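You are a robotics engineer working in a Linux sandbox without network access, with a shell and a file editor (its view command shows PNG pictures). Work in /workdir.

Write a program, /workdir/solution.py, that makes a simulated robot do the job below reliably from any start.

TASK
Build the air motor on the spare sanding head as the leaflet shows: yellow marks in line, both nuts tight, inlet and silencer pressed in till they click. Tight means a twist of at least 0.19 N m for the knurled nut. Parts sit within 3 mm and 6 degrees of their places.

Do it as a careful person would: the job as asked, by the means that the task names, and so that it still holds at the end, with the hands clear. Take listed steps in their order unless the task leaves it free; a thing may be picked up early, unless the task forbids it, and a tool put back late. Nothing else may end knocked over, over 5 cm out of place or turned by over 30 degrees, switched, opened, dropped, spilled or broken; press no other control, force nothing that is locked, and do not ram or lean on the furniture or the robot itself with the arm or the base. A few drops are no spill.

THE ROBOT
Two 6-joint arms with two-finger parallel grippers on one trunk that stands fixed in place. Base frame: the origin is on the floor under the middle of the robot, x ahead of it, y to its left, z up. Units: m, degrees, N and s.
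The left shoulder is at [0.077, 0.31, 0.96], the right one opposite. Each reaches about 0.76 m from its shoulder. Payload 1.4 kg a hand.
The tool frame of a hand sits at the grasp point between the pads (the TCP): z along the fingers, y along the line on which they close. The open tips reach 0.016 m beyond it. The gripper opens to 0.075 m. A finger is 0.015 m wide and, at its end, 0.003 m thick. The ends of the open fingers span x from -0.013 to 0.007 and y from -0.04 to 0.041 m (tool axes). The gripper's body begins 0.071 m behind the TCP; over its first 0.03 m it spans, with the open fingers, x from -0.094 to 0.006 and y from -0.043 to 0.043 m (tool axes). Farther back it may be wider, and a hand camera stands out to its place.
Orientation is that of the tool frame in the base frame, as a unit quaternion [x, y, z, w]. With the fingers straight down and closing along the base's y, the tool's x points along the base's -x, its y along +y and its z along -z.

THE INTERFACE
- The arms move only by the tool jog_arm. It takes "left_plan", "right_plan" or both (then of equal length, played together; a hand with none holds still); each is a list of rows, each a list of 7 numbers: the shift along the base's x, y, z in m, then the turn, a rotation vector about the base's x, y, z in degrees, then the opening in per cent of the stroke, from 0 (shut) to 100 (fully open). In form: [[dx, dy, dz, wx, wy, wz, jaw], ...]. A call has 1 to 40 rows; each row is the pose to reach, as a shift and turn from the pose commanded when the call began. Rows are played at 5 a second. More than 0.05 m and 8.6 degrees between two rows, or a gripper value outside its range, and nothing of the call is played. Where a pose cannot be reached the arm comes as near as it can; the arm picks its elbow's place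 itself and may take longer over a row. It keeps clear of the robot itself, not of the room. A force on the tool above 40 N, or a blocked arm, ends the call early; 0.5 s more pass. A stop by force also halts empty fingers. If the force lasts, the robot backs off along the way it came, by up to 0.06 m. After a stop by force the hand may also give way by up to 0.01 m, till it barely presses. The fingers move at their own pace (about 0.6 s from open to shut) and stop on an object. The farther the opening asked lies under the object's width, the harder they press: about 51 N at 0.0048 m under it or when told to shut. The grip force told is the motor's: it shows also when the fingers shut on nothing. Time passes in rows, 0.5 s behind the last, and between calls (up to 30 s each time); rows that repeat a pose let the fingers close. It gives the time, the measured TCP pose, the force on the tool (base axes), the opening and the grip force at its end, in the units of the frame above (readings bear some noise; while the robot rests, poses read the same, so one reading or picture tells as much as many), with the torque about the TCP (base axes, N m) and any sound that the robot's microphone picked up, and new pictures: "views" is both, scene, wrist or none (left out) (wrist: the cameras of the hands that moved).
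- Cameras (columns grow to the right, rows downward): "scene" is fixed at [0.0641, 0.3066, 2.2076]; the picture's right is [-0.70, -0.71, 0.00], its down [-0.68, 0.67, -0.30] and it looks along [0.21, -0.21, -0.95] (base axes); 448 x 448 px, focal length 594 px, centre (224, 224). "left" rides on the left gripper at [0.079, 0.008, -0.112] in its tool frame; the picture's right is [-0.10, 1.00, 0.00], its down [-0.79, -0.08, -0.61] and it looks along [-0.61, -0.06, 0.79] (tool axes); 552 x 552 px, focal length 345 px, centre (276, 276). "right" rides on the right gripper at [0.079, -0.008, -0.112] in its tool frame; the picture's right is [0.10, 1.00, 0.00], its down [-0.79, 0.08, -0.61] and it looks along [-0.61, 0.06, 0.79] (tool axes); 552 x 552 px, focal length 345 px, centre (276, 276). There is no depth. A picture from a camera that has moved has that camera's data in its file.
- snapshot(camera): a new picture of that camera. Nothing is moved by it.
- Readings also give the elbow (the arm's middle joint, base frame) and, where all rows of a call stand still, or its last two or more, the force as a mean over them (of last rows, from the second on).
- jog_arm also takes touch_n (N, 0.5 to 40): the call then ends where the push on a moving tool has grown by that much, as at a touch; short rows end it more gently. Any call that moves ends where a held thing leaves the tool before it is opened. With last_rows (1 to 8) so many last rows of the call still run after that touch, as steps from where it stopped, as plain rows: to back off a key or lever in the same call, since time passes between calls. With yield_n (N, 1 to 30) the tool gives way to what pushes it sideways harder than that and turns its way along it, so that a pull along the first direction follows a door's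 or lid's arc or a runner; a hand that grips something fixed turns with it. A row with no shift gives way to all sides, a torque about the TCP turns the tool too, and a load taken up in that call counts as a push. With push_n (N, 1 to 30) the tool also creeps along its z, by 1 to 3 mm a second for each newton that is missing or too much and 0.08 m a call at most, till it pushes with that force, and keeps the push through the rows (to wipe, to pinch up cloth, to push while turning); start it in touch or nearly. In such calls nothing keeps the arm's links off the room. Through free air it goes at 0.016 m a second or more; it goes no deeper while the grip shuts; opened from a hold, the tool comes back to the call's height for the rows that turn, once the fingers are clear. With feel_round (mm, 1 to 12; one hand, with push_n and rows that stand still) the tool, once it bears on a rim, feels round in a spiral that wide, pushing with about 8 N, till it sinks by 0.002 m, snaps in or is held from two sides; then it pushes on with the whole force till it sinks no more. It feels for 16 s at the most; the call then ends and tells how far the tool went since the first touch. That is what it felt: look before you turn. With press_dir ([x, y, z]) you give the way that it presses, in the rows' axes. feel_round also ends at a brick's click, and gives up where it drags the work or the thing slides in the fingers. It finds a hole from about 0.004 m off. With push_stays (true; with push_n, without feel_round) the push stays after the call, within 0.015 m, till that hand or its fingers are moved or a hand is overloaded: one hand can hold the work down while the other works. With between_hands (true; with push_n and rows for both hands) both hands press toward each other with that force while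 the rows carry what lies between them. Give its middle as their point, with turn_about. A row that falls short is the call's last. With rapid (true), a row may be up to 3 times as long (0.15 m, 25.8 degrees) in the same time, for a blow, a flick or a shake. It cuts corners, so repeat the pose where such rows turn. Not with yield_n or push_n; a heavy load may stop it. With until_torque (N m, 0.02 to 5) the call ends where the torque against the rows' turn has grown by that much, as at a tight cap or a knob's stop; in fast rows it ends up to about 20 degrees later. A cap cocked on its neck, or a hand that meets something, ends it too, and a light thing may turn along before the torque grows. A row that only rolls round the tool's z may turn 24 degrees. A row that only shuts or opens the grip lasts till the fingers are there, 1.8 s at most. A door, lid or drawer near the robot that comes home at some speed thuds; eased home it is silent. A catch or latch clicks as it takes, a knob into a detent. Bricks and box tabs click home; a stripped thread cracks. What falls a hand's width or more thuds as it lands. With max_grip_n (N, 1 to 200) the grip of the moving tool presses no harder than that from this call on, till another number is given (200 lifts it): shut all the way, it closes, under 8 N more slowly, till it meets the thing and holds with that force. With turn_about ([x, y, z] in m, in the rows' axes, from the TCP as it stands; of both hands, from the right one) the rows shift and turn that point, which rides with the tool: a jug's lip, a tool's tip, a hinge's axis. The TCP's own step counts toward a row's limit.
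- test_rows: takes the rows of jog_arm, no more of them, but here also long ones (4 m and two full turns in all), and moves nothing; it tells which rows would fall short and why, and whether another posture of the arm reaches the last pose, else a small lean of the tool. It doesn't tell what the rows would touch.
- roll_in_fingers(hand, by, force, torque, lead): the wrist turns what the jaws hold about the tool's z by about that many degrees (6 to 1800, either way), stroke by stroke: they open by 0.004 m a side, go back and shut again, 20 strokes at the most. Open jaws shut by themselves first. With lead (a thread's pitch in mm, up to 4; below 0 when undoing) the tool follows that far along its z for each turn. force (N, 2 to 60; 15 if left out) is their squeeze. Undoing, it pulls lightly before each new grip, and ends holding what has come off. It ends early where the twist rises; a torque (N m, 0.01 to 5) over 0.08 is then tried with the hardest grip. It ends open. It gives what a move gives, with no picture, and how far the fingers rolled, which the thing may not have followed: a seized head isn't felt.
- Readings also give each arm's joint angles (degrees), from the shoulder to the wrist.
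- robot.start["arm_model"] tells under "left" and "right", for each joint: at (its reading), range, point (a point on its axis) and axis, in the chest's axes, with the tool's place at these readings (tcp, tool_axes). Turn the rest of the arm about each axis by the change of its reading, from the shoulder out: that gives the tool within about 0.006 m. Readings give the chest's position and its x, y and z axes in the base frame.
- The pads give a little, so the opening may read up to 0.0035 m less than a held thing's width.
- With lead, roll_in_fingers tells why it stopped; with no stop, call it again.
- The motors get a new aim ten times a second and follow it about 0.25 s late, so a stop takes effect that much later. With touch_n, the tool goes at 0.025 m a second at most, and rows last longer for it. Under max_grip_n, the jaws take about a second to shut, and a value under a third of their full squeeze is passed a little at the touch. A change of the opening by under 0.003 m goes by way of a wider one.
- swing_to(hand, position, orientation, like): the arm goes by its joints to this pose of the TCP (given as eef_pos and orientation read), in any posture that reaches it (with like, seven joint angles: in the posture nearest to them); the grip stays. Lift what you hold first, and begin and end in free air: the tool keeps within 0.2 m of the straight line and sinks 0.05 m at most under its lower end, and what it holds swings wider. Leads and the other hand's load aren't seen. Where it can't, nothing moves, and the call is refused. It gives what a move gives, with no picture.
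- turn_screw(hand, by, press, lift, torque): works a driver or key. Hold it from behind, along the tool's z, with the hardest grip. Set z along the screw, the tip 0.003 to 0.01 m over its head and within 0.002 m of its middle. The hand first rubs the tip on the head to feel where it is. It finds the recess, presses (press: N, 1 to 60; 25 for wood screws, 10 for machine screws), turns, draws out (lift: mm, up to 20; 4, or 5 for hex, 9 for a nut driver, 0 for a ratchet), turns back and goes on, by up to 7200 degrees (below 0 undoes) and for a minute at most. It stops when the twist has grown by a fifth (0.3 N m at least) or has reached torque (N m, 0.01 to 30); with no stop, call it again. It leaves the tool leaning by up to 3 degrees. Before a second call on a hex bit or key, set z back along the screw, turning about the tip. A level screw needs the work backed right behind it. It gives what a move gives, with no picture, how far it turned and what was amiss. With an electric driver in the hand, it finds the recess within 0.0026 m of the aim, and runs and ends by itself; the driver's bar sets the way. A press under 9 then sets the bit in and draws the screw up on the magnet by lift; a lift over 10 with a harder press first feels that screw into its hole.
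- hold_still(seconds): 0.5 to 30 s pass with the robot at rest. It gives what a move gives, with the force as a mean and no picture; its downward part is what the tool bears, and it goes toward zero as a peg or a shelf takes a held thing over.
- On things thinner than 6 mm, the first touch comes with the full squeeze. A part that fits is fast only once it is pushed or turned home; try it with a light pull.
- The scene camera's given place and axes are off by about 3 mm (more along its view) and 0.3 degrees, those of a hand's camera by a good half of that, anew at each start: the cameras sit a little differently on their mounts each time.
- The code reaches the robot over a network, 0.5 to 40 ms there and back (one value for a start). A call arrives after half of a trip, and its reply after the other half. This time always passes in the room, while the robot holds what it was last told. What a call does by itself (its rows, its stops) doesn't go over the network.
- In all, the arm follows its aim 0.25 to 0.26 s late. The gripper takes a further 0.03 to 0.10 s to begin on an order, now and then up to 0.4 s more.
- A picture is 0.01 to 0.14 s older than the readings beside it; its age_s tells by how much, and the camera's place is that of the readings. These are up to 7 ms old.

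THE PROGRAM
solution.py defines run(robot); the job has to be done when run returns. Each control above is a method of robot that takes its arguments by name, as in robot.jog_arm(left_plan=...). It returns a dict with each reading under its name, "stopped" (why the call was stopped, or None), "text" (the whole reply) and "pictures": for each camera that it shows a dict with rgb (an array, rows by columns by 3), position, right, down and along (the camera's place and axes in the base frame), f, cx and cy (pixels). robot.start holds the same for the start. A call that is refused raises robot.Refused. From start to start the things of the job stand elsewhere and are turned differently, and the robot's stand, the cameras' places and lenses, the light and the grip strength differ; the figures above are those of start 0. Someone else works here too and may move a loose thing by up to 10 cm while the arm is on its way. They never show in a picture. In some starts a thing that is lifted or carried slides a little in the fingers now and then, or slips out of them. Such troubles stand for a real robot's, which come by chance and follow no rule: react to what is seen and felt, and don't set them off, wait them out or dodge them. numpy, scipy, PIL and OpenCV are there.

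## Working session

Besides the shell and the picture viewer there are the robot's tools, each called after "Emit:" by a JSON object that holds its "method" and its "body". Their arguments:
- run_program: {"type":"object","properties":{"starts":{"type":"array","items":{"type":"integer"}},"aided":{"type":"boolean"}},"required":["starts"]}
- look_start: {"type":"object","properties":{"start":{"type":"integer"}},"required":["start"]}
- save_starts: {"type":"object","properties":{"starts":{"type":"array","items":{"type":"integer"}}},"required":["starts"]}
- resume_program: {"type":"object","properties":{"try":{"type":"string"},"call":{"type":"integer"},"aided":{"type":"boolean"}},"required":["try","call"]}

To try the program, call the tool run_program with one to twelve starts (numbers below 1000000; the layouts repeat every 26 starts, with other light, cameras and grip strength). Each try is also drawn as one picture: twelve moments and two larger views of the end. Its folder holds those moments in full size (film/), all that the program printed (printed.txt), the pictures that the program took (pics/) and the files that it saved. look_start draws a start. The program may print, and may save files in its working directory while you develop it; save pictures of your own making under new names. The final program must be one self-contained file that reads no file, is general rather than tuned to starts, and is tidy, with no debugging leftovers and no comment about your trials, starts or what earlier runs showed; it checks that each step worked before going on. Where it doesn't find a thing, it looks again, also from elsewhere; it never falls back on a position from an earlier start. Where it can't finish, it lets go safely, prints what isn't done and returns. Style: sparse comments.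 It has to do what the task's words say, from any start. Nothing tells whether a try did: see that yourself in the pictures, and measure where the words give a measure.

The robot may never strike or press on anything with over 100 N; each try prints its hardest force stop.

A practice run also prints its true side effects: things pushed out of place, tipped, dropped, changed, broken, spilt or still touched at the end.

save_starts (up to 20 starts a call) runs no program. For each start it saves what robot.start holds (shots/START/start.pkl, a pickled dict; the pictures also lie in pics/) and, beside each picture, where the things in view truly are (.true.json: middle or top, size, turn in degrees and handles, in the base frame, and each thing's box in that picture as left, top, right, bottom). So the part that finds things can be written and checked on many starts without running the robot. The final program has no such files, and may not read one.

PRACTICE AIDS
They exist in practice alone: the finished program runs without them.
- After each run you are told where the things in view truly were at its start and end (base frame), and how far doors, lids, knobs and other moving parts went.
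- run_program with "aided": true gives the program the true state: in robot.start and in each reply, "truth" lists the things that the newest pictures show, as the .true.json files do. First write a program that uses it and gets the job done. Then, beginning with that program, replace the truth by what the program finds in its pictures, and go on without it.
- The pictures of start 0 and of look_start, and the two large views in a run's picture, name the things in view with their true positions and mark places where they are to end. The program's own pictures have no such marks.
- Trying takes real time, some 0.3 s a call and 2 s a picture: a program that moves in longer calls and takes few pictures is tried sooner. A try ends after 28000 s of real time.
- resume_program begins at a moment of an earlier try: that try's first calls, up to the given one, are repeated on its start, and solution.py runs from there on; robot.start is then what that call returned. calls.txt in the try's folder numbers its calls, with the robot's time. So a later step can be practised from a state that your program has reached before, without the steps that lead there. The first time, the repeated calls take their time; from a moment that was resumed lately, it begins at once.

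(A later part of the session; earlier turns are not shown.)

```bash
cd /workdir; cat src/m_job.py src/n_run.py
```

```text
# ---------------------------------------------------------------- the leaflet's steps

THREAD_PITCH, NUT_TWIST = 1.25 * MM, 0.26
PATIENCE = 5


class Option:
    """A loose part as a candidate for a place; scores(lies) ranks the holds that reach that place."""

    def __init__(self, bench, part, scores):
        self.part, self.scores = part, scores
        self.riders = [t for t in bench.things if t.kind in GRIPS and not t.built and t.middle[2] > part.middle[2] + 3 * MM
                       and part.shape.distance(apply(inv(part.pose), t.cloud - 5 * MM * UP)).min() < -1.5 * MM]
        self.spaces = {arm: bench.space(arm, [part] + self.riders) for arm in bench.arms}
        self.grasp = self.grasp_at(part.pose)
        on_motor = part.middle[2] > bench.head[2, 3] + SEAT * MM
        self.urgency = self.grasp.score * (0.5 if self.riders else 1) + 2 * on_motor - 0.1 * part.pose[0, 3]

    def grasp_at(self, T):
        return direct_grasp(self.part.kind, T, [(score, self.spaces[space.arm], hold) for score, space, hold in self.scores(toppled(T))])


class Job(Bench):
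    def survey(self):
        for arm in sorted(self.arms, key=lambda a: -abs(a.tool[1, 3])):
            arm.swing(posture(arm, *REST))
        left, right = self.arms
        views, self.head = calibrate_on_head(left, *rough_head(left), spread(60, 0, 0, 6))
        views += calibrate_on_head(right, look_round(right), self.head, spread(0, 0, 0, 0))[0]
        self.things = [Thing("head", self.head, HEAD)]
        self.take_stock(views)

    def take_stock(self, views=()):
        """Finds all that is not yet on the motor; while something is missing, it looks from elsewhere and on the head too."""
        def search_chart(chart):
            return [kind for kind, (count, *_) in STOCK.items() if not chart.find(kind, count - sum(t.kind == kind for t in chart.things))]

        fixed = [t for t in self.things if t.built or t.kind == "head"]
        for variant in range(len(LOOKOUT_CHANGES)):
            for arm in self.arms * (variant > 0 or not views):
                views = [*views, *look_round(arm, variant)] + (look_at_head(arm, self.head) if variant == 1 else [])
                glide(arm, posture(arm, *REST))
            chart = Chart(views)
            for thing in fixed:
                chart.add(thing)
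            missing = search_chart(chart)
            if missing and variant:
                found, chart = chart.things, Chart(views)
                for thing in found:
                    chart.add(thing, *[0.2] * (thing in fixed))
                missing = search_chart(chart)
            self.things, self.walls = chart.things, np.array([[0, -1, chart.grid[chart.table][:, 1].max() - 0.015]])
            keep_survey(self, views, missing)  #D
            if not missing:
                return

    def read_rotor(self, arms=None):
        """Measures how the rotor is turned and which slots hold a vane. Returns False if a vane lies on top instead."""
        rotor, vanes = self.built("rotor")[0], self.built("vane")
        views = self.views_of_head(rotor, arms)
        for view in views:
            view.screens = [s for s in view.screens if s[0] is not SHAPES["vane"]]
        refit_mate(views, rotor)
        seats = [slot @ shift(14.8 * MM) for slot in slots_of(rotor)]
        inside, between = brown_shares(views, rotor, [any(flat_distance(seat, v.pose) < 9.2 * MM for v in vanes) for seat in seats])
        log('  rotor', round(yaw_of(rotor.pose) / DEG), inside.round(2), between.round(2), keep=(views, rotor, rotor.pose))  #D
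        if between.max() < 0.45:
            self.things = [t for t in self.things if t not in vanes]
            self.things += [Thing("vane", seat, built=True) for seat, brown in zip(seats, inside) if brown > 0.45]
        return between.max() < 0.45

    def recover(self, afresh=False):
        """Draws the hands back after a mishap and, if they are empty, looks where everything is now. Afresh empties them."""
        for arm in sorted(self.arms, key=lambda a: -a.tool[2, 3]):
            self.withdraw(arm)
        for arm in self.arms:
            if arm.held and afresh:
                self.unload(arm)
        if self.built("cylinder") and len(self.built("plate")) < 2:
            eye = min(self.arms, key=lambda a: a.held is not None)
            self.watch(eye.other, self.at(0, 0, 110)[:3, 3], [eye.other.q], self.built("rotor")[0], 1.0)
            self.read_rotor([eye])
            self.park(eye)
        if not any(arm.held for arm in self.arms):
            self.take_stock()

    def withdraw(self, arm):
        if arm.held and arm.width < (GRIPS[arm.held.kind].width - 5) * MM:
            arm.held = None
        arm.force = GRIPS[arm.held.kind].weight * UP if arm.held else np.zeros(3)
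        if not arm.held and arm.width > arm.opening + 2 * MM:
            arm.grip(arm.width + 2 * RELEASE)
        low = self.at(0, 0, STUD_TOP + 45)[2, 3] - apply(arm.tool, FINGERTIP)[2]
        if low > 0:
            arm.go(shift(z=low if flat_distance(arm.tool, self.head) < 0.07 else min(low, 0.06)) @ arm.tool, 0.01)
        self.park(arm)

    def attempt(self, step):
        for mishaps in range(PATIENCE + 1):
            try:
                if mishaps:
                    self.recover(mishaps in (2, 4))
                return step()
            except Failure as trouble:
                log('TROUBLE', trouble, level=0); dump_state()  #D
                if mishaps == PATIENCE:
                    raise
                print(f"{trouble}; trying again")

    def at(self, x, y, z):
        return self.head @ shift(x * MM, y * MM, z * MM)

    def built(self, kind):
        return [t for t in self.things if t.kind == kind and t.built]

    def free_places(self, part):
        """Places on the table where the part can be put down, the handiest first; one that lay may lie again."""
        tree = cKDTree(np.vstack([t.cloud[:, :2] for t in self.things if t is not part]))
        stances, reach = [(rot_z(yaw * DEG)) for yaw in range(0, GRIPS[part.kind].symmetry or 1, 45)], part.shape.reach
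        if part.pose[2, 2] < 0.9:
            stances += [rot_z(yaw * DEG) @ lying(part.shape) for yaw in range(0, 360, 45)]
            reach = np.hypot(reach, part.shape.height / 2)
        front = max(self.head[0, 3] - 0.215 + reach, 0.25)
        grid = np.array(list(itertools.product(np.arange(front, 0.58, 0.02), np.arange(-0.42, 0.43, 0.02))))
        room = tree.query(grid)[0] - reach
        merit = np.minimum(room, 0.06) - 0.06 * norm(grid - part.pose[:2, 3]) - 0.1 * np.abs(grid[:, 0] - 0.42)
        spots = []
        for k in np.argsort(-merit):
            if room[k] > 0.012 and all(norm(grid[k] - spot) > 0.09 for spot in spots):
                spots.append(grid[k])
        return [Place(part.kind, shift(*spot, TABLE_Z) @ stance, 15) for spot in spots[:8] for stance in stances]

    def plan_detour(self, option, floor):
        """A grasp and a place on the table from which the part can be taken better."""
        part, best = option.part, (Grasp(floor, None, None, 0), None)
        picks = [(best_pick(space, part.kind, part.pose, hold), liking, space, hold)
                 for space in option.spaces.values() for hold, liking in holds(part.kind, toppled(part.pose))]
        picks = sorted((p for p in picks if p[0].score > 0), key=lambda p: -p[0].score * p[1])[:36]
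        for place in self.free_places(part):
            there = Grasp(0.0, None, None, 0)
            for grasp, liking, space, hold in picks:
                if liking * both(grasp.score, 1.8) > max(there.score, best[0].score / 1.2):
                    score = liking * both(grasp.score, place.best(space, hold)[0])
                    there = max(there, grasp._replace(score=score), key=lambda g: g.score)
            if both(there.score, 2) > best[0].score:
                score = both(there.score, option.grasp_at(place.pose).score)
                if score > best[0].score:
                    best = there._replace(score=score), place
            if picks and best[0].score > min(1.4, picks[0][0].score):
                break
        return best

    def put_down(self, arm, place):
        part, hold = arm.held, inv(arm.in_hand)
        seat = place.best(self.space(arm), hold, 5)[1]
        if seat is None:
            raise Failure(f"the {part.kind} cannot be put down as it is held")
        self.travel(arm, arm.reach(shift(z=0.04) @ seat @ hold))
        arm.go(shift(z=-6 * MM) @ seat @ hold, 0.006)
        self.let_go(arm, arm.in_hand, 0.05)
        part.pose = nudged(seat, gap(part.pose, seat) * [1, 1, 0, 0, 0, 1])
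        self.relocate(arm, part, 14 * MM)
        self.park(arm)

    def unload(self, arm):
        """Puts what the hand holds on a free spot of the table; a part that has swung is righted by the table."""
        space, places = self.space(arm), self.free_places(arm.held)
        for swing in (0, -15, 15, -30, 30, -45, 45):
            in_hand = turned_about(arm.in_hand, FINGERTIP, (0, swing * DEG, 0))
            score, place = max(((min(place.best(space, inv(in_hand))[0], 1.4), place) for place in places), key=lambda p: p[0])
            if score > 0:
                arm.in_hand = in_hand
                break
        self.put_down(arm, place)

    def set_aside(self, part):
        anywhere = Place(part.kind, self.at(0, 0, STUD_TOP + 20))
        scores = functools.lru_cache(None)(lambda lies: place_scores([self.space(arm) for arm in self.arms], anywhere, lies))
        grasp, stop = self.plan_detour(Option(self, part, scores), 0.0)
        if not stop:
            raise Failure(f"the {part.kind} cannot be moved out of the way")
        log('ASIDE', part.kind, part.pose[:3, 3].round(3), stop.pose[:2, 3].round(2), grasp.arm.hand, round(grasp.score, 2), level=0)  #D
        self.pick(part, grasp)
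        self.put_down(grasp.arm, stop)

    def rake(self, arm, part):
        """Hooks shut fingers over a rim of a part that is out of grasp, and slides it a step towards a better place."""
        space, tree = self.space(arm, [part]), cKDTree(np.vstack([t.guard[:, :2] for t in self.things if t is not part]))

        def room(points):
            return tree.query(points[:, :2])[0].min()

        level = max(part.shape.height - 8 * MM, 4 * MM) * UP
        for start, end in pulls(arm, part, rake_goal(space, part, room), room)[:300]:
            hold = rake_hold(space, np.linspace(start, end, 4) + level)
            if hold is not None:
                break
        else:
            raise Failure(f"the {part.kind} is out of reach")
        log('RAKE', part.kind, part.pose[:2, 3].round(3), round(yaw_of(part.pose) / DEG), start[:2].round(3), end[:2].round(3), (arm.inverse(shift(*(start + level)) @ hold) / DEG).round(), 'expect', pulls.ends[(*end,)][:2, 3].round(3), round(yaw_of(pulls.ends[(*end,)]) / DEG), level=0); self.expect = pulls.ends[(*end,)]  #D
        on_part = apply(inv(part.pose), [start + level, end + level])
        self.travel(arm, arm.reach(shift(*(start + level + 0.04 * UP)) @ hold), MM)
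        self.relocate(arm, part, 14 * MM)
        start, end = apply(upright(part.pose), on_part)
        arm.land(shift(*(start + 6 * MM * UP)) @ hold, 0.025)
        arm.force, arm.force_point = -4 * UP, FINGERTIP
        arm.follow([arm.reach(shift(*start) @ hold)] * 2 + arm.line_path(shift(*start) @ hold, shift(*end) @ hold, 4 * MM))
        arm.force = np.zeros(3)
        arm.go(shift(z=part.cloud[:, 2].max() + 0.03 - apply(arm.tool, FINGERTIP)[2]) @ arm.tool)
        self.recover()

    def fetch(self, place):
        """Takes up a part so that it can go to the place; if need be, it is first freed, drawn nearer or put down another way."""
        kind = place.kind
        for arm in self.arms:
            if arm.held and arm.held.kind == kind and place.best(self.space(arm), inv(arm.in_hand), 5)[0] > 0:
                return arm
            if arm.held:
                self.unload(arm)
        scores = functools.lru_cache(None)(lambda lies: place_scores([self.space(arm) for arm in self.arms], place, lies))
        if not scores(False):
            raise Failure(f"no hand reaches the place of the {kind}")
        detours = 0
        for _ in range(14):
            options = [Option(self, part, scores) for part in self.things if part.kind == kind and not part.built]
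            if not options:
                raise Lost(f"no {kind} is to be seen")
            option = max(options, key=lambda o: o.urgency)
            part, grasp = option.part, option.grasp
            near = min(self.arms, key=lambda arm: distance_from(arm, part.middle))
            if option.riders:
                self.set_aside(option.riders[0])
                continue
            if distance_from(near, part.middle) > 0.54 and kind not in TIPPY and not graspable(option.spaces[near], kind, part.pose, 0.45):
                self.rake(near, part)
                continue
            if detours < 2 and grasp.score < min(WORKABLE if kind in TIPPY or detours else GOOD, 0.8 * scores(False)[0][0]):
                first, stop = self.plan_detour(option, 1.25 * grasp.score)
                if stop:
                    log('DETOUR', kind, part.pose[:3, 3].round(3), stop.pose[:2, 3].round(2), toppled(stop.pose), first.arm.hand, round(first.score, 2), level=0)  #D
                    self.pick(part, first)
                    self.put_down(first.arm, stop)
                    detours += 1
                    continue
            if not grasp.arm:
                break
            log('FETCH', part.kind, part.pose[:3, 3].round(3), grasp.arm.hand, round(grasp.score, 2), 'pitch', round(np.arcsin(-grasp.tool[2, 0]) / DEG), level=0)  #D
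            self.pick(part, grasp)
            return grasp.arm
        raise Failure(f"no grasp takes the {kind} to its place")

    def insert(self, place):
        """Fetches a part and leads it into its place, without letting go."""
        arm = self.fetch(place)
        part, hold, space = arm.held, inv(arm.in_hand), self.space(arm)
        _, seat, drop = place.best(space, hold, 5)
        if seat is None:
            raise Failure(f"the {part.kind} cannot be put in as it is held")
        entry = shift(z=place.entry) @ seat
        postures = [arm.reach(shift(z=z) @ seat @ hold) for z in (place.entry + 3 * MM, drop, place.entry + 0.04)]
        self.watch(arm, entry[:3, 3], postures, part)
        clear = max(place.entry + 0.02, self.at(0, 0, STUD_TOP + 14)[2, 3] - seat[2, 3])
        self.travel(arm, arm.reach(shift(z=clear) @ seat @ hold))
        arm.land(shift(z=9 * MM) @ entry @ hold)
        carried, entry = self.engage(arm, entry, np.interp(place.entry - drop, (3 * MM, 7 * MM), (0.8 * MM, 3.8 * MM)), place.mate)
        seat = shift(z=-place.entry) @ entry
        if part.kind == "rotor":
            seat[:3, 3] = place.pose[:3, 3]
        self.slide(arm, carried, shift(z=drop) @ seat)
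        return arm, carried, seat

    def leave(self, arm, carried):
        part = arm.held
        top = max(self.at(0, 0, STUD_TOP)[2, 3], (arm.tool @ carried)[2, 3] + part.shape.height)
        self.let_go(arm, carried, top + 0.015 - apply(arm.tool, FINGERTIP)[2])
        part.built = True
        return part

    def stack(self, kind, y, z, entry, drops, mate=None):
        place = Place(kind, self.at(0, y, z), entry, drops, mate and self.built(mate)[0])
        arm, carried, seat = self.insert(place)
        return self.leave(arm, carried), place.pose @ rot_z(yaw_of(inv(self.head) @ seat)), place.entry

    def vane_place(self, rotor):
        """The handiest free slot, across from the vane block, and the moves that then bring the next one there."""
        side = -1 if any(t.kind == "block" and t.pose[1, 3] < self.head[1, 3] for t in self.things) else 1
        arm = max(self.arms, key=lambda a: (bool(a.held and a.held.kind == "vane"), SIDE[a.hand] == side))
        choice = [inv(arm.in_hand)] if arm.held and arm.held.kind == "vane" else [hold for hold, _ in holds("vane")]
        slots = [s for s in slots_of(rotor) if all(flat_distance(s @ shift(15 * MM), v.pose) > 9 * MM for v in self.built("vane"))]
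        slots.sort(key=lambda s: abs(wrap(yaw_of(s) + side * 114 * DEG)))
        space, options = self.space(arm), []
        for slot, end in itertools.product(slots, (166, 150, None)):
            angle = wrap(-side * end * DEG - yaw_of(slot)) if end and len(slots) > 1 else 0.0
            turns = [slot @ rot_z(a) @ inv(slot) for a in np.linspace(0, angle, 2 + int(abs(angle) / (4 * DEG)))]
            play = 3.1 + 2.1 * np.cos(yaw_of(inv(self.head) @ slot))
            place = Place("vane", slot @ shift((14.3 + min(play / 2, 1.3)) * MM), 30, (23, 25), rotor, turns[::-8])
            options.append((min(max(place.best(space, hold)[0] for hold in choice), 0.4), place, turns))
        return max(options, key=lambda option: option[0])[1:]

    def vane(self, count):
        """Puts a vane into a free slot, so that there are so many, and with it turns the rotor on to the next slot."""
        if len(self.built("vane")) >= count:
            return
        rotor = self.built("rotor")[0]
        self.built("shaft")[0].pose = shift(*rotor.pose[:2, 3], self.at(0, 0, 58)[2, 3])
        place, turns = self.vane_place(rotor)
        arm, carried, seat = self.insert(place)
        log('  turn rotor', round(yaw_of(place.pose) / DEG), round(yaw_of(turns[-1]) / DEG))  #D
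        arm.follow([arm.reach(shift(z=16 * MM) @ move @ seat @ inv(carried)) for move in turns])
        for thing in [rotor] + self.built("vane"):
            thing.pose = turns[-1] @ thing.pose
        seat, carried = turns[-1] @ seat, self.locate_held(arm, False)
        if arm.held.pose[2, 3] - seat[2, 3] > place.entry - 2.5 * MM:
            raise Failure("the vane came out of its slot")
        vane = self.leave(arm, carried)
        for _ in range(3):
            fit = self.inspect(vane, seat, place.entry)
            height = (vane.pose[2, 3] - seat[2, 3]) * (fit.count > 30 and fit.support > 0.6)
            if not 2.5 * MM < height < 26 * MM:
                break
            self.press(vane, height)
        vane.pose = seat
        if height > 2.5 * MM or not self.read_rotor():
            self.things.remove(vane)
        if len(self.built("vane")) < count:
            raise Lost("the vane is not in its slot")

    def tighten(self, y):
        """Runs a nut down stroke by stroke; near its seat the strokes go in short pieces, till the twist is there."""
        seat, opening = self.at(0, y, 138), 34 * MM
        nut = min(self.built("nut"), key=lambda t: flat_distance(t.pose, seat))
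        arm, hold, last, first = best_sweep([self.space(a, [nut]) for a in self.arms], seat[:3, 3], opening)
        if first - last < 20 * DEG:
            raise Failure("no hand has room to turn the nut")
        height = nut.pose[2, 3] - seat[2, 3]

        def tool(angle, rise=0.0):
            return shift(*seat[:3, 3]) @ shift(z=max(height, 0) + rise) @ rot_z(angle) @ hold

        def arc(a, b):
            return np.linspace(a, b, 2 + int(abs(a - b) / (7.5 * DEG)))[1:]

        self.watch(arm, seat[:3, 3], [arm.reach(tool(a, z)) for a in np.r_[0, np.linspace(first, last, 9)] for z in (0, 0.035)], nut)
        self.travel(arm, arm.reach(tool(0, 0.035)), opening)
        arm.land(tool(0), 0.025)
        angle, idle, squeeze, near = 0.0, [0.06], 34, False
        for stroke in range(70):
            near = near or height < 0.8 * MM
            begin, end = np.clip((first, last), -35 * DEG, 35 * DEG) if near else (first, last)
            arm.follow([arm.reach(tool(a)) for a in arc(angle, begin)], ease=True)
            if stroke % 4 == 3:
                self.inspect(nut, seat, 0.012)
                height = nut.pose[2, 3] - seat[2, 3]
                near = near and height < 1.5 * MM
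            arm.grip(0, squeeze if near else 20)
            arm.force, arm.force_point = -3 * UP * (height > 6.5 * MM), FINGERTIP
            angles, twists = arc(begin, end), []
            for piece in np.array_split(angles, max(len(angles) // 2, 1) if near else 1):
                arm.follow([arm.reach(tool(a)) for a in piece])
                angle = piece[-1]
                twists.append(arm.twist(seat[:3, 3]) - np.median(idle))
                if twists[-1] > NUT_TWIST or arm.width < 0.02 or np.sum(np.greater(twists, NUT_TWIST / 2)) > 2:
                    break
            log('  stroke', stroke, round(height / MM, 1), round((begin - angle) / DEG), np.round(twists, 2), round(np.median(idle), 2), squeeze * near, arm.width)  #D
            tight, resisted = near and twists[-1] > NUT_TWIST, max(twists) > NUT_TWIST / 2 or arm.width < 0.02
            arm.force = np.zeros(3)
            arm.relax()
            arm.grip(opening)
            if tight:
                arm.go(tool(angle, 0.035))
                self.inspect(nut, seat, 0.012)
                if nut.pose[2, 3] - seat[2, 3] > 1.5 * MM:
                    raise Failure("the nut binds above its seat")
                return
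            if resisted:
                near, squeeze = True, min(squeeze + 8 * near, 60)
            else:
                height -= (begin - angle) / (2 * np.pi) * THREAD_PITCH
                idle += [twists[-1] + np.median(idle)] * (not near)
        raise Failure("the nut does not get tight")

    def fitting(self, kind, x):
        cover = self.built("cover")[0]
        for arm in self.arms:
            arm.heard.clear()
        arm, carried, seat = self.insert(Place(kind, upright(cover.pose) @ shift(x * MM, 0, 15 * MM), 12, (0,), cover))
        goal = seat @ inv(carried)
        for push in (8, 16, 24):
            if not any("snap" in sound or "click" in sound for sound in arm.heard):
                log('  push', push)  #D
                arm.force, arm.force_point = -push * UP, carried[:3, 3]
                arm.go(goal)
        clicked = any("snap" in sound or "click" in sound for sound in arm.heard)
        part = self.leave(arm, carried)
        return None if clicked else (part, seat @ shift(z=2 * MM), 0.012)

    def carry_out(self, step):
        """Does a step. If it gives back a part and its seat, that is checked, and the step is done again if the part is gone."""
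        for _ in range(3):
            placed = self.attempt(step)
            if not placed or self.attempt(functools.partial(self.settle, *placed)):
                return
            log('TROUBLE', placed[0].kind, 'gone', level=-1)  #D
            self.things.remove(placed[0])
            self.recover()
        raise Failure("the part does not stay in its place")

    def steps(self):
        do = functools.partial
        return {
            "lower bearing": do(self.stack, "bearing", 0, 62, 8, (5,)),
            "shaft": do(self.stack, "shaft", 0, 58, 12, (1,)),
            "lower end plate": do(self.stack, "plate", 0, 70, 81, (1, 10, 20)),
            "rotor": do(self.stack, "rotor", 0, 80, 48, (1, 8), "shaft"),
            "cylinder": do(self.stack, "cylinder", 0, 80, 71, (1, 8)),
            **{f"vane {count}": do(self.vane, count) for count in range(1, 6)},
            "upper end plate": do(self.stack, "plate", 0, 110, 41, (1,)),
            "upper bearing": do(self.stack, "bearing", 0, 120, 8, (1,), "shaft"),
            "cover": do(self.stack, "cover", 0, 120, 31, (1,)),
            "left washer": do(self.stack, "washer", STUD_Y, 136, 15, (8,)),
            "right washer": do(self.stack, "washer", -STUD_Y, 136, 15, (8,)),
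            "left nut": do(self.stack, "nut", STUD_Y, 145.5, 5.5, (0,)),
            "tightening the left nut": do(self.tighten, STUD_Y),
            "right nut": do(self.stack, "nut", -STUD_Y, 145.5, 5.5, (0,)),
            "tightening the right nut": do(self.tighten, -STUD_Y),
            "inlet": do(self.fitting, "inlet", -16),
            "silencer": do(self.fitting, "silencer", 16),
        }

    def stand_back(self):
        """Empties the hands and takes them clear of the work."""
        for arm in sorted(self.arms, key=lambda a: -a.tool[2, 3]):
            try:
                self.withdraw(arm)
                if arm.held:
                    self.unload(arm)
            except Failure as trouble:
                print(f"the {arm.hand} hand may not be clear: {trouble}")
def run(robot):
    job = Job(robot)
    left_to_do = job.steps()
    try:
        job.survey()
        for name, step in list(left_to_do.items()):
            job.carry_out(step)
            del left_to_do[name]
    except Exception as trouble:
        print(f"Stopped: {trouble}. Not done: {', '.join(left_to_do)}.")
    else:
        print("The motor is built.")
    if len(job.things) > 1:
        job.stand_back()
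```

```bash
cd /workdir; cat src/i_locate.py src/j_grasps.py src/jj_rake.py
```

```text
# ---------------------------------------------------------------- placing known things in pictures

def best_fit(fits):
    return max(fits, key=lambda fit: fit.merit)


def fit_resting(views, part, radius, in_holder=False):
    """A part that rests near its last known pose, on the table or in a holder whose pose is known."""
    wide, angular = radius > 8 * MM, part.kind not in ROUND or toppled(part.pose)
    if in_holder:
        start = search(views, part.shape, part.pose, 4 * MM, 0.4 * MM)[0]
        return best_fit(Fit(views, part.shape, part.pose, spread(1.5, 0.2, 2, 4 * angular), start=T) for T in (start, part.pose))
    found = [search(views, part.shape, nudged(part.pose, [0, 0, z * MM, 0, 0, a * DEG]), radius, max(0.5 * MM, radius / 16))
             for z in ((-4, 0, 4) if wide else (0,)) for a in ((-4, 0, 4) if wide and angular else (0,))]
    starts = [T for T, _ in sorted(found, key=lambda f: -f[1])[:3]] + [part.pose]
    freedom = spread(radius / MM / 2, 2.5 if wide else 1.5, 0.5, 4 * angular)
    return best_fit(Fit(views, part.shape, part.pose, freedom, (4, 3, 2, 1.5), start) for start in starts)


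def fit_held(views, shape, own, in_hand, loose):
    """A part between the fingers of the hand that took the own view; if loose, it may have slid and swung in them."""
    guess, R = own.tool @ in_hand, own.tool[:3, :3]
    lever = guess[:3, 3] - apply(own.tool, FINGERTIP * 0.8)
    axes = np.block([[R * MM, np.cross(R.T, lever).T * DEG], [np.zeros((3, 3)), R * DEG]])
    flat = shape.height < 3 * MM
    if flat or not loose:
        fit = Fit(views, shape, guess, axes * [0.8, 0.5, 0.8, 1, 2, 1], (3, 2, 1.5))
    else:
        freedom = axes * [3, 0.8, 3, 1.5, 4, 1.5]
        fit = Fit(views, shape, guess, freedom, (5, 4, 3, 2, 1.5))
        sight = unit(fit.pose[:3, 3] - own.camera[:3, 3])
        fit = best_fit([fit] + [Fit(views, shape, guess, freedom, start=shift(*(d * MM * sight)) @ fit.pose) for d in (-8, -4, 4, 8)])
    slides = (0,) if flat else (-4, 0, 4)
    for swings, doubtful, convincing in (((-13, 0, 13), 0.65, 0), ((-55, -41, -27, 27, 41, 55), 0.55, 0.58)):
        if loose and fit.support < doubtful:
            freedom = axes * [3 - 2 * flat, 0.8, 3 - 2 * flat, 1.5, 0.7 * max(swings), 1.5]
            fits = [Fit(views, shape, guess, freedom, (5, 3, 2, 1.5), nudged(guess, axes @ [x, 0, z, 0, a, 0]))
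                    for x, z, a in itertools.product(slides, slides, swings)]
            fit = best_fit([fit] + [other for other in fits if other.support > convincing])
    return fit


def fit_seated(views, part, seat, highest):
    """A part somewhere on the upright line over its seat."""
    if not GRIPS[part.kind].symmetry:
        seat = seat @ rot_z(yaw_of(inv(seat) @ part.pose))
    heights = np.arange(0, highest + 2 * MM, 1.5 * MM)
    scores = [edge_scores(views, part.shape, shift(z=z) @ seat, np.zeros((1, 4)))[0] for z in heights]
    heights = {0.0, *heights[np.argsort(scores)[-3:]]}
    fit = best_fit(Fit(views, part.shape, shift(z=z) @ seat, spread(0.7, 1.5, 1.5, 3)) for z in heights)
    if part.kind == "bearing" and fit.support < 0.75:
        cocked = [shift(z=z * MM) @ seat @ rot_z(a * DEG) @ rot_x(14 * DEG) for z in (3, 6, 9) for a in range(0, 360, 60)]
        fit = best_fit([fit] + [Fit(views, part.shape, T, spread(1.5, 2, 6, 0)) for T in cocked])
    return fit


def place_camera(view, head):
    """Corrects a view's camera by the head in it."""
    arm, fits = view.arm, []
    J = jacobian(arm.hand, arm.q, apply(arm.into_base, head[:3, 3]))
    for reach, slack in ((4, 0.8), (10, 3)):
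        marks, start = screw_marks(view, head, 4), head
        if len(marks) < 2 or fits:
            start = search([view], HEAD, head, reach * MM, reach / 10 * MM)[0]
            marks = screw_marks(view, start, 3)
        freedom = np.hstack([J * 0.12 * DEG, slack * spread(1, 1, 0.06, 0.06)])
        fits.append(Fit([view], HEAD, head, freedom, (5, 3, 2, 1.5), start, marks))
        if fits[-1].support > 0.7:
            break
    fit = max(fits, key=lambda fit: fit.support + 0.05 * (fit is fits[0]))
    log('   camera', arm.hand[0], (gap(fit.pose @ shift(z=.12), head @ shift(z=.12)) / U).round(1), round(fit.support, 2), fit.count, len(marks), level=2)  #D
    if fit.support > 0.4:
        view.camera = head @ inv(fit.pose) @ view.camera


def refit_mate(views, mate):
    """Corrects the pose of a part on the motor that has some play."""
    rotor = mate.kind == "rotor"
    freedom = spread(0.5, 0.3, 2 if mate.kind == "shaft" else 0.3, 15 if rotor else 1)
    fit = best_fit(Fit(views, ROTOR_TOP if rotor else mate.shape, mate.pose, freedom, (3, 2, 1.5), mate.pose @ rot_z(a * DEG))
                   for a in (range(-32, 33, 8) if rotor else (0,)))
    log('  mate', (gap(fit.pose, mate.pose) / U).round(1), round(fit.support, 2), fit.count, level=2)  #D
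    if fit.support > 0.45 and fit.count > 20:
        mate.pose = fit.pose


def slots_of(rotor):
    return [upright(rotor.pose) @ rot_z(72 * k * DEG) for k in range(5)]


def brown_shares(views, rotor, expected):
    """How brown (0 to 1) the rotor's top is along each slot and between the slots; where it is hardly seen, as expected."""
    turns = [slot @ rot_z(a * DEG) for slot in slots_of(rotor) for a in (-4, 0, 4, 26, 36, 46)]
    points = np.array([apply(T, box(np.arange(12.5, 19), (0,), (29.8,))) for T in turns])
    total, weights = 0.1 * np.column_stack([expected, np.zeros(5)]), 0.1
    for view in views:
        seen = view.shows(points.reshape(-1, 3)).reshape(points.shape[:2])
        tones = sample(view.tones, view.project(points))
        warmth = (2 * np.log(tones[..., 0] / tones[..., 2]) * seen).sum(1) / np.maximum(seen.sum(1), 1)
        if seen.mean() > 0.3:
            brown = np.clip((warmth - np.percentile(warmth[seen.any(1)], 30)) / 0.5, 0, 1) * seen.any(1)
            sight = view.camera[:3, 3] - points.mean((0, 1))
            weight = (0.2 * sight[2] / norm(sight) ** 2) ** 2 * seen.reshape(5, 2, -1).mean(2) ** 2
            total, weights = total + weight * brown.reshape(5, 2, 3).max(2), weights + weight
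    return (total / weights).T
# ---------------------------------------------------------------- choosing grasps

# width and height of the fingertips (mm), squeeze (N), weight (N), angle after which the part looks the same (degrees)
Grip = collections.namedtuple("Grip", "width height squeeze weight symmetry")
GRIPS = {
    "bearing": Grip(26, 3.5, 45, 0.3, 0), "shaft": Grip(10, 44, 25, 0.4, 0), "plate": Grip(58, 2.5, 45, 3.9, 180),
    "rotor": Grip(40, 10, 30, 2.2, 0), "cylinder": Grip(58, 10, 45, 2.8, 360), "vane": Grip(10.8, 22, 30, 0, 180),
    "cover": Grip(58, 4, 45, 2.1, 360), "washer": Grip(17, -6, 18, 0, 0), "nut": Grip(24.5, 7, 20, 0.2, 0),
    "inlet": Grip(15, 15, 40, 0.2, 0), "silencer": Grip(16, 18, 40, 0.1, 0),
}
PRESS_RADII = {"bearing": 9.5, "plate": 20, "rotor": 14, "cylinder": 26.5, "cover": 21, "washer": 6.5, "nut": 8}
Grasp = collections.namedtuple("Grasp", "score arm tool opening")
WORKABLE, GOOD = 0.3, 0.9


def heading(arm, point):
    return np.arctan2(*(point - arm_base(arm.hand))[1::-1])


def spins(kind, T, arm, step=15):
    """The turns about a part's axis that leave it as it is; for a round part they set out from the arm's heading."""
    if toppled(T):
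        return [np.eye(4)]
    first = 0 if GRIPS[kind].symmetry else heading(arm, T[:3, 3]) - yaw_of(T)
    return [rot_z(first + a * DEG) for a in range(0, 360, GRIPS[kind].symmetry or step)]


def pinch(height, pitch, offset=0.0, azimuth=np.pi / 2, deep=False):
    """The tool's pose, in a part's frame, with the lowest corner of the fingertips at that height."""
    along = (-1.5 if deep else 3.5) * MM * np.clip(pitch / (25 * DEG), -1, 1)
    lift = 6 * MM * np.sin(abs(pitch)) - along * np.sin(pitch)
    return shift(0, offset, height + lift) @ tool_turn(azimuth, pitch) @ shift(-along, 0, -FINGERTIP[2])


def holds(kind, lies=False):
    """Ways to hold a part that stands or lies, each with a factor that tells how well it is liked."""
    grip = GRIPS[kind]
    if lies:
        stance = lying(SHAPES[kind])
        _, y, z = apply(stance, (grip.height + 3) * MM * UP)
        return [(inv(stance) @ pinch(max(z - 6 * MM, 0.2 * MM), pitch * DEG, y, azimuth * DEG), 1 - abs(pitch) / 300)
                for pitch in range(-35, 46, 5) for azimuth in (90, -90)]
    if kind == "washer":
        return [(pinch(height * MM, pitch * DEG), liking * (1 - abs(pitch) / 300 - max(pitch - 15, 0) / 70))
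                for pitch in range(-40, 46, 5) for height, liking in ((grip.height, 1), (-3, 0.6), (0.5, 0.45))]
    offsets = (0, -10, 10, -20, 20) if grip.width > 50 else (0,)
    azimuths = (90, -90) if grip.symmetry == 360 else (90,)
    lifts = (0, 6) if kind in FITTINGS + ("rotor", "cylinder") else (0,)
    deep = SHAPES[kind].height > (grip.height + 15) * MM
    return [(pinch((grip.height + lift) * MM, pitch * DEG, offset * MM, azimuth * DEG, deep),
             (1 - (offset / 32) ** 2 - abs(pitch) / 300) * (1 - lift / 24))
            for pitch, offset, azimuth, lift in itertools.product(range(-40, 61, 5), offsets, azimuths, lifts)]


def best_pick(space, kind, T, hold):
    """The best way to take a part at T with the given hold."""
    best, width = Grasp(0.0, space.arm, None, 0), GRIPS[kind].width * MM
    for spin in spins(kind, T, space.arm):
        tool = T @ spin @ hold
        for play, liking in ((18 * MM, 1.0), (9 * MM, 0.6)):
            opening = min(width + play, FULL_OPENING)
            score = liking * space.comfort(tool, opening)
            for rise in (0.015, 0.035):
                if score > best.score:
                    q = space.arm.reach(shift(z=rise) @ tool)
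                    score = min(score, liking * space.clearance(q, opening, footing=True))
            if score > best.score and kind == "washer":
                score = min(score, 1.5 * space.clearance(space.arm.inverse(tool), width - 2 * MM, footing=True))
            if score > best.score:
                best = Grasp(score, space.arm, tool, opening)
            if score > 1.2 or score <= -1:
                break
    return best


class Place:
    """Where a part is to go: its pose there, how far above that it first meets something, and how far it may slide alone.

    onward lists moves that the hand must be able to make with the part before it lets go.
    """

    def __init__(self, kind, T, entry=0.0, drops=(0,), mate=None, onward=()):
        self.kind, self.pose, self.entry, self.drops = kind, T, entry * MM, np.array(drops) * MM
        self.mate, self.onward = mate, onward

    def best(self, space, hold, step=15):
        """The score, the part's pose and the drop of the best way to bring it here with the given hold."""
        best = 0.0, None, 0.0
        opening = GRIPS[self.kind].width * MM
        for spin in spins(self.kind, self.pose, space.arm, step):
            tool = self.pose @ spin @ hold
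            above = space.comfort(shift(z=self.entry + 10 * MM) @ tool, opening)
            for drop in self.drops:
                liking = 1 - (drop - self.drops[0]) / 0.07
                score = liking * above
                for move in (np.eye(4), *self.onward):
                    if score > best[0]:
                        score = min(score, liking * space.comfort(shift(z=drop) @ move @ tool, opening))
                if score > best[0]:
                    best = score, self.pose @ spin, drop
        return best


RELEASE = 3.2 * MM


def place_scores(spaces, place, lies=False):
    """The holds that can bring a part to the place, the best first: (score, space, hold)."""
    scored = [(liking * place.best(space, hold)[0], space, hold) for space in spaces for hold, liking in holds(place.kind, lies)]
    return sorted((s for s in scored if s[0] > WORKABLE), key=lambda s: -s[0])


def both(a, b):
    return 0.0 if min(a, b) <= 0 else (2 / (a ** -3 + b ** -3)) ** (1 / 3)


def direct_grasp(kind, T, scored, floor=0.0):
    """The best grasp of a part at T among the scored holds."""
    best = Grasp(floor, None, None, 0)
    for score, space, hold in scored:
        if both(score, 2) <= best.score:
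            break
        grasp = best_pick(space, kind, T, hold)
        if both(score, grasp.score) > best.score:
            best = grasp._replace(score=both(score, grasp.score))
    return best


def best_touch(spaces, points):
    """How shut fingers best bear on all the points from above; the tool's pose is given for a point at the origin."""
    best = Grasp(0.0, None, None, 0)
    for space, yaw, pitch in itertools.product(spaces, range(-60, 61, 15), range(-20, 61, 10)):
        hold = pinch(0, pitch * DEG, 0, yaw * DEG + heading(space.arm, points[0]))
        score = liking = 1.6 * (1 - abs(pitch) / 200 - abs(yaw) / 600)
        for point in points:
            if score > best.score:
                score = min(score, liking / 1.6 * space.comfort(shift(*point) @ hold, 0))
        if score > best.score:
            best = Grasp(score, space.arm, hold, 0)
    return best


def best_sweep(spaces, seat, opening):
    """The arm, the hold and the two ends of the widest arc through which a nut over the seat can be turned."""
    sweeps = []
    for space, pitch in itertools.product(spaces, range(0, 51, 5)):
        hold = pinch(GRIPS["nut"].height * MM, pitch * DEG, 0, heading(space.arm, seat))

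        def free(angle):
            tools = [shift(*(seat + z * UP)) @ rot_z(angle) @ hold for z in (0, 8 * MM)]
            return all(space.arm.inverse(T)[2] > 46 * DEG and space.comfort(T, opening) > 0.5 for T in tools)

        ends = [max(itertools.takewhile(free, way * np.arange(0, 81, 5) * DEG), key=abs, default=0.0) for way in (-1, 1)]
        sweeps.append((ends[1] - ends[0] - pitch ** 2 / 50 * DEG, space.arm, hold, *ends))
    return max(sweeps, key=lambda sweep: sweep[0])[1:]
# ---------------------------------------------------------------- drawing far parts nearer

RAKE_REACH, RAKE_GAP, SUPPORT_RADIUS = 0.762, 9 * MM, 0.035


def distance_from(arm, point):
    return norm((point - arm_base(arm.hand))[:2])


def graspable(space, kind, T, floor):
    return any(liking * best_pick(space, kind, T, hold).score > floor for hold, liking in holds(kind, toppled(T)))


def rake_goal(space, part, room):
    """The nearest pose in which the part can be grasped, with a clear lane to it."""
    here, half_width = part.pose[:3, 3], GRIPS[part.kind].width / 2 * MM
    for step in sorted(box(range(-200, 41, 15), range(-195, 200, 15), (0,)), key=norm):
        T = shift(*(here + step)) @ rot_z(heading(space.arm, here + step) + np.pi / 2)
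        if (distance_from(space.arm, here + step) < 0.635 and room(here + np.outer(np.linspace(0.2, 1, 9), step)) > half_width + 0.012
                and room(apply(T, part.shape.cloud[::9])) > 0.015 and graspable(space, part.kind, T, 1.0)):
            return T
    raise Failure(f"there is no room to draw the {part.kind} nearer")


def pulls(arm, part, goal, room):
    """Straight pulls (from, to) against the part's rims; those come first that slide it nearest to the goal."""
    outline, normals = part.shape.solids[0].outline(9 * MM)
    hooks = [(point, normal, 0.06) for point, normal in zip(outline, normals)]
    for bore in (p for p in part.shape.prisms if not p.solid and p.radius > 0.02 and p.z0 > 0):
        hooks += [(point, -normal, 0.12) for point, normal in zip(*bore.outline(6 * MM))]
    found, out = [], unit((part.pose[:3, 3] - arm_base(arm.hand)) * [1, 1, 0])
    tightest = min(0.01, room(apply(part.pose, outline)) - MM)
    for (point, normal, longest), angle in itertools.product(hooks, (-20, 0, 20)):
        T, start = part.pose, apply(part.pose, point + RAKE_GAP * normal)
        way = -(T @ rot_z(angle * DEG))[:3, :3] @ normal
        if way @ out > (0.3 if GRIPS[part.kind].symmetry else -0.6) or distance_from(arm, start) > RAKE_REACH:
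            continue
        for length in np.arange(5 * MM, longest, 5 * MM):
            lever = T[:3, :3] @ point
            step = 5 * MM * (SUPPORT_RADIUS ** 2 * way + lever * (lever @ way)) / (SUPPORT_RADIUS ** 2 + lever @ lever)
            T = nudged(T, np.r_[step, np.cross(lever, step) / SUPPORT_RADIUS ** 2])
            if way @ T[:3, :3] @ normal > -0.85 or room(apply(T, outline)) < tightest:
                break
            left = np.hypot(flat_distance(T, goal), 0.05 * wrap(yaw_of(T) - yaw_of(goal), np.pi) * bool(GRIPS[part.kind].symmetry))
            found.append((left, start, start + (RAKE_GAP + length) * way))
            pulls.ends[(*found[-1][2],)] = T  #D
    return [pull[1:] for pull in sorted(found, key=lambda pull: pull[0])]
pulls.ends = {}  #D


def rake_hold(space, points):
    """How the hand, lying on its side, reaches the far points with shut fingers as steeply as it can; None if it cannot."""
    best = 0.0, None
    for pitch, side, yaw in itertools.product(range(30, 71, 5), (1, -1), (12, -5, 30)):
        hold = tool_turn(heading(space.arm, points[0]) - side * yaw * DEG, pitch * DEG) @ rot_z(side * np.pi / 2) @ shift(*-FINGERTIP)
        postures = [space.arm.inverse(shift(*point) @ hold) for point in points]
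        score = min(STEADY_ELBOW, *(q[2] for q in postures)) / DEG - pitch / 5
        if score > best[0] and min(map(space.arm.margin, postures)) > 0:
            clear = min(space.clearance(q, 0, footing=True) for q in postures)
            best = max(best, ((score + 20 * min(clear - 1.2, 0)) * (clear > 0.5), hold), key=lambda option: option[0])
    return best[1]
```

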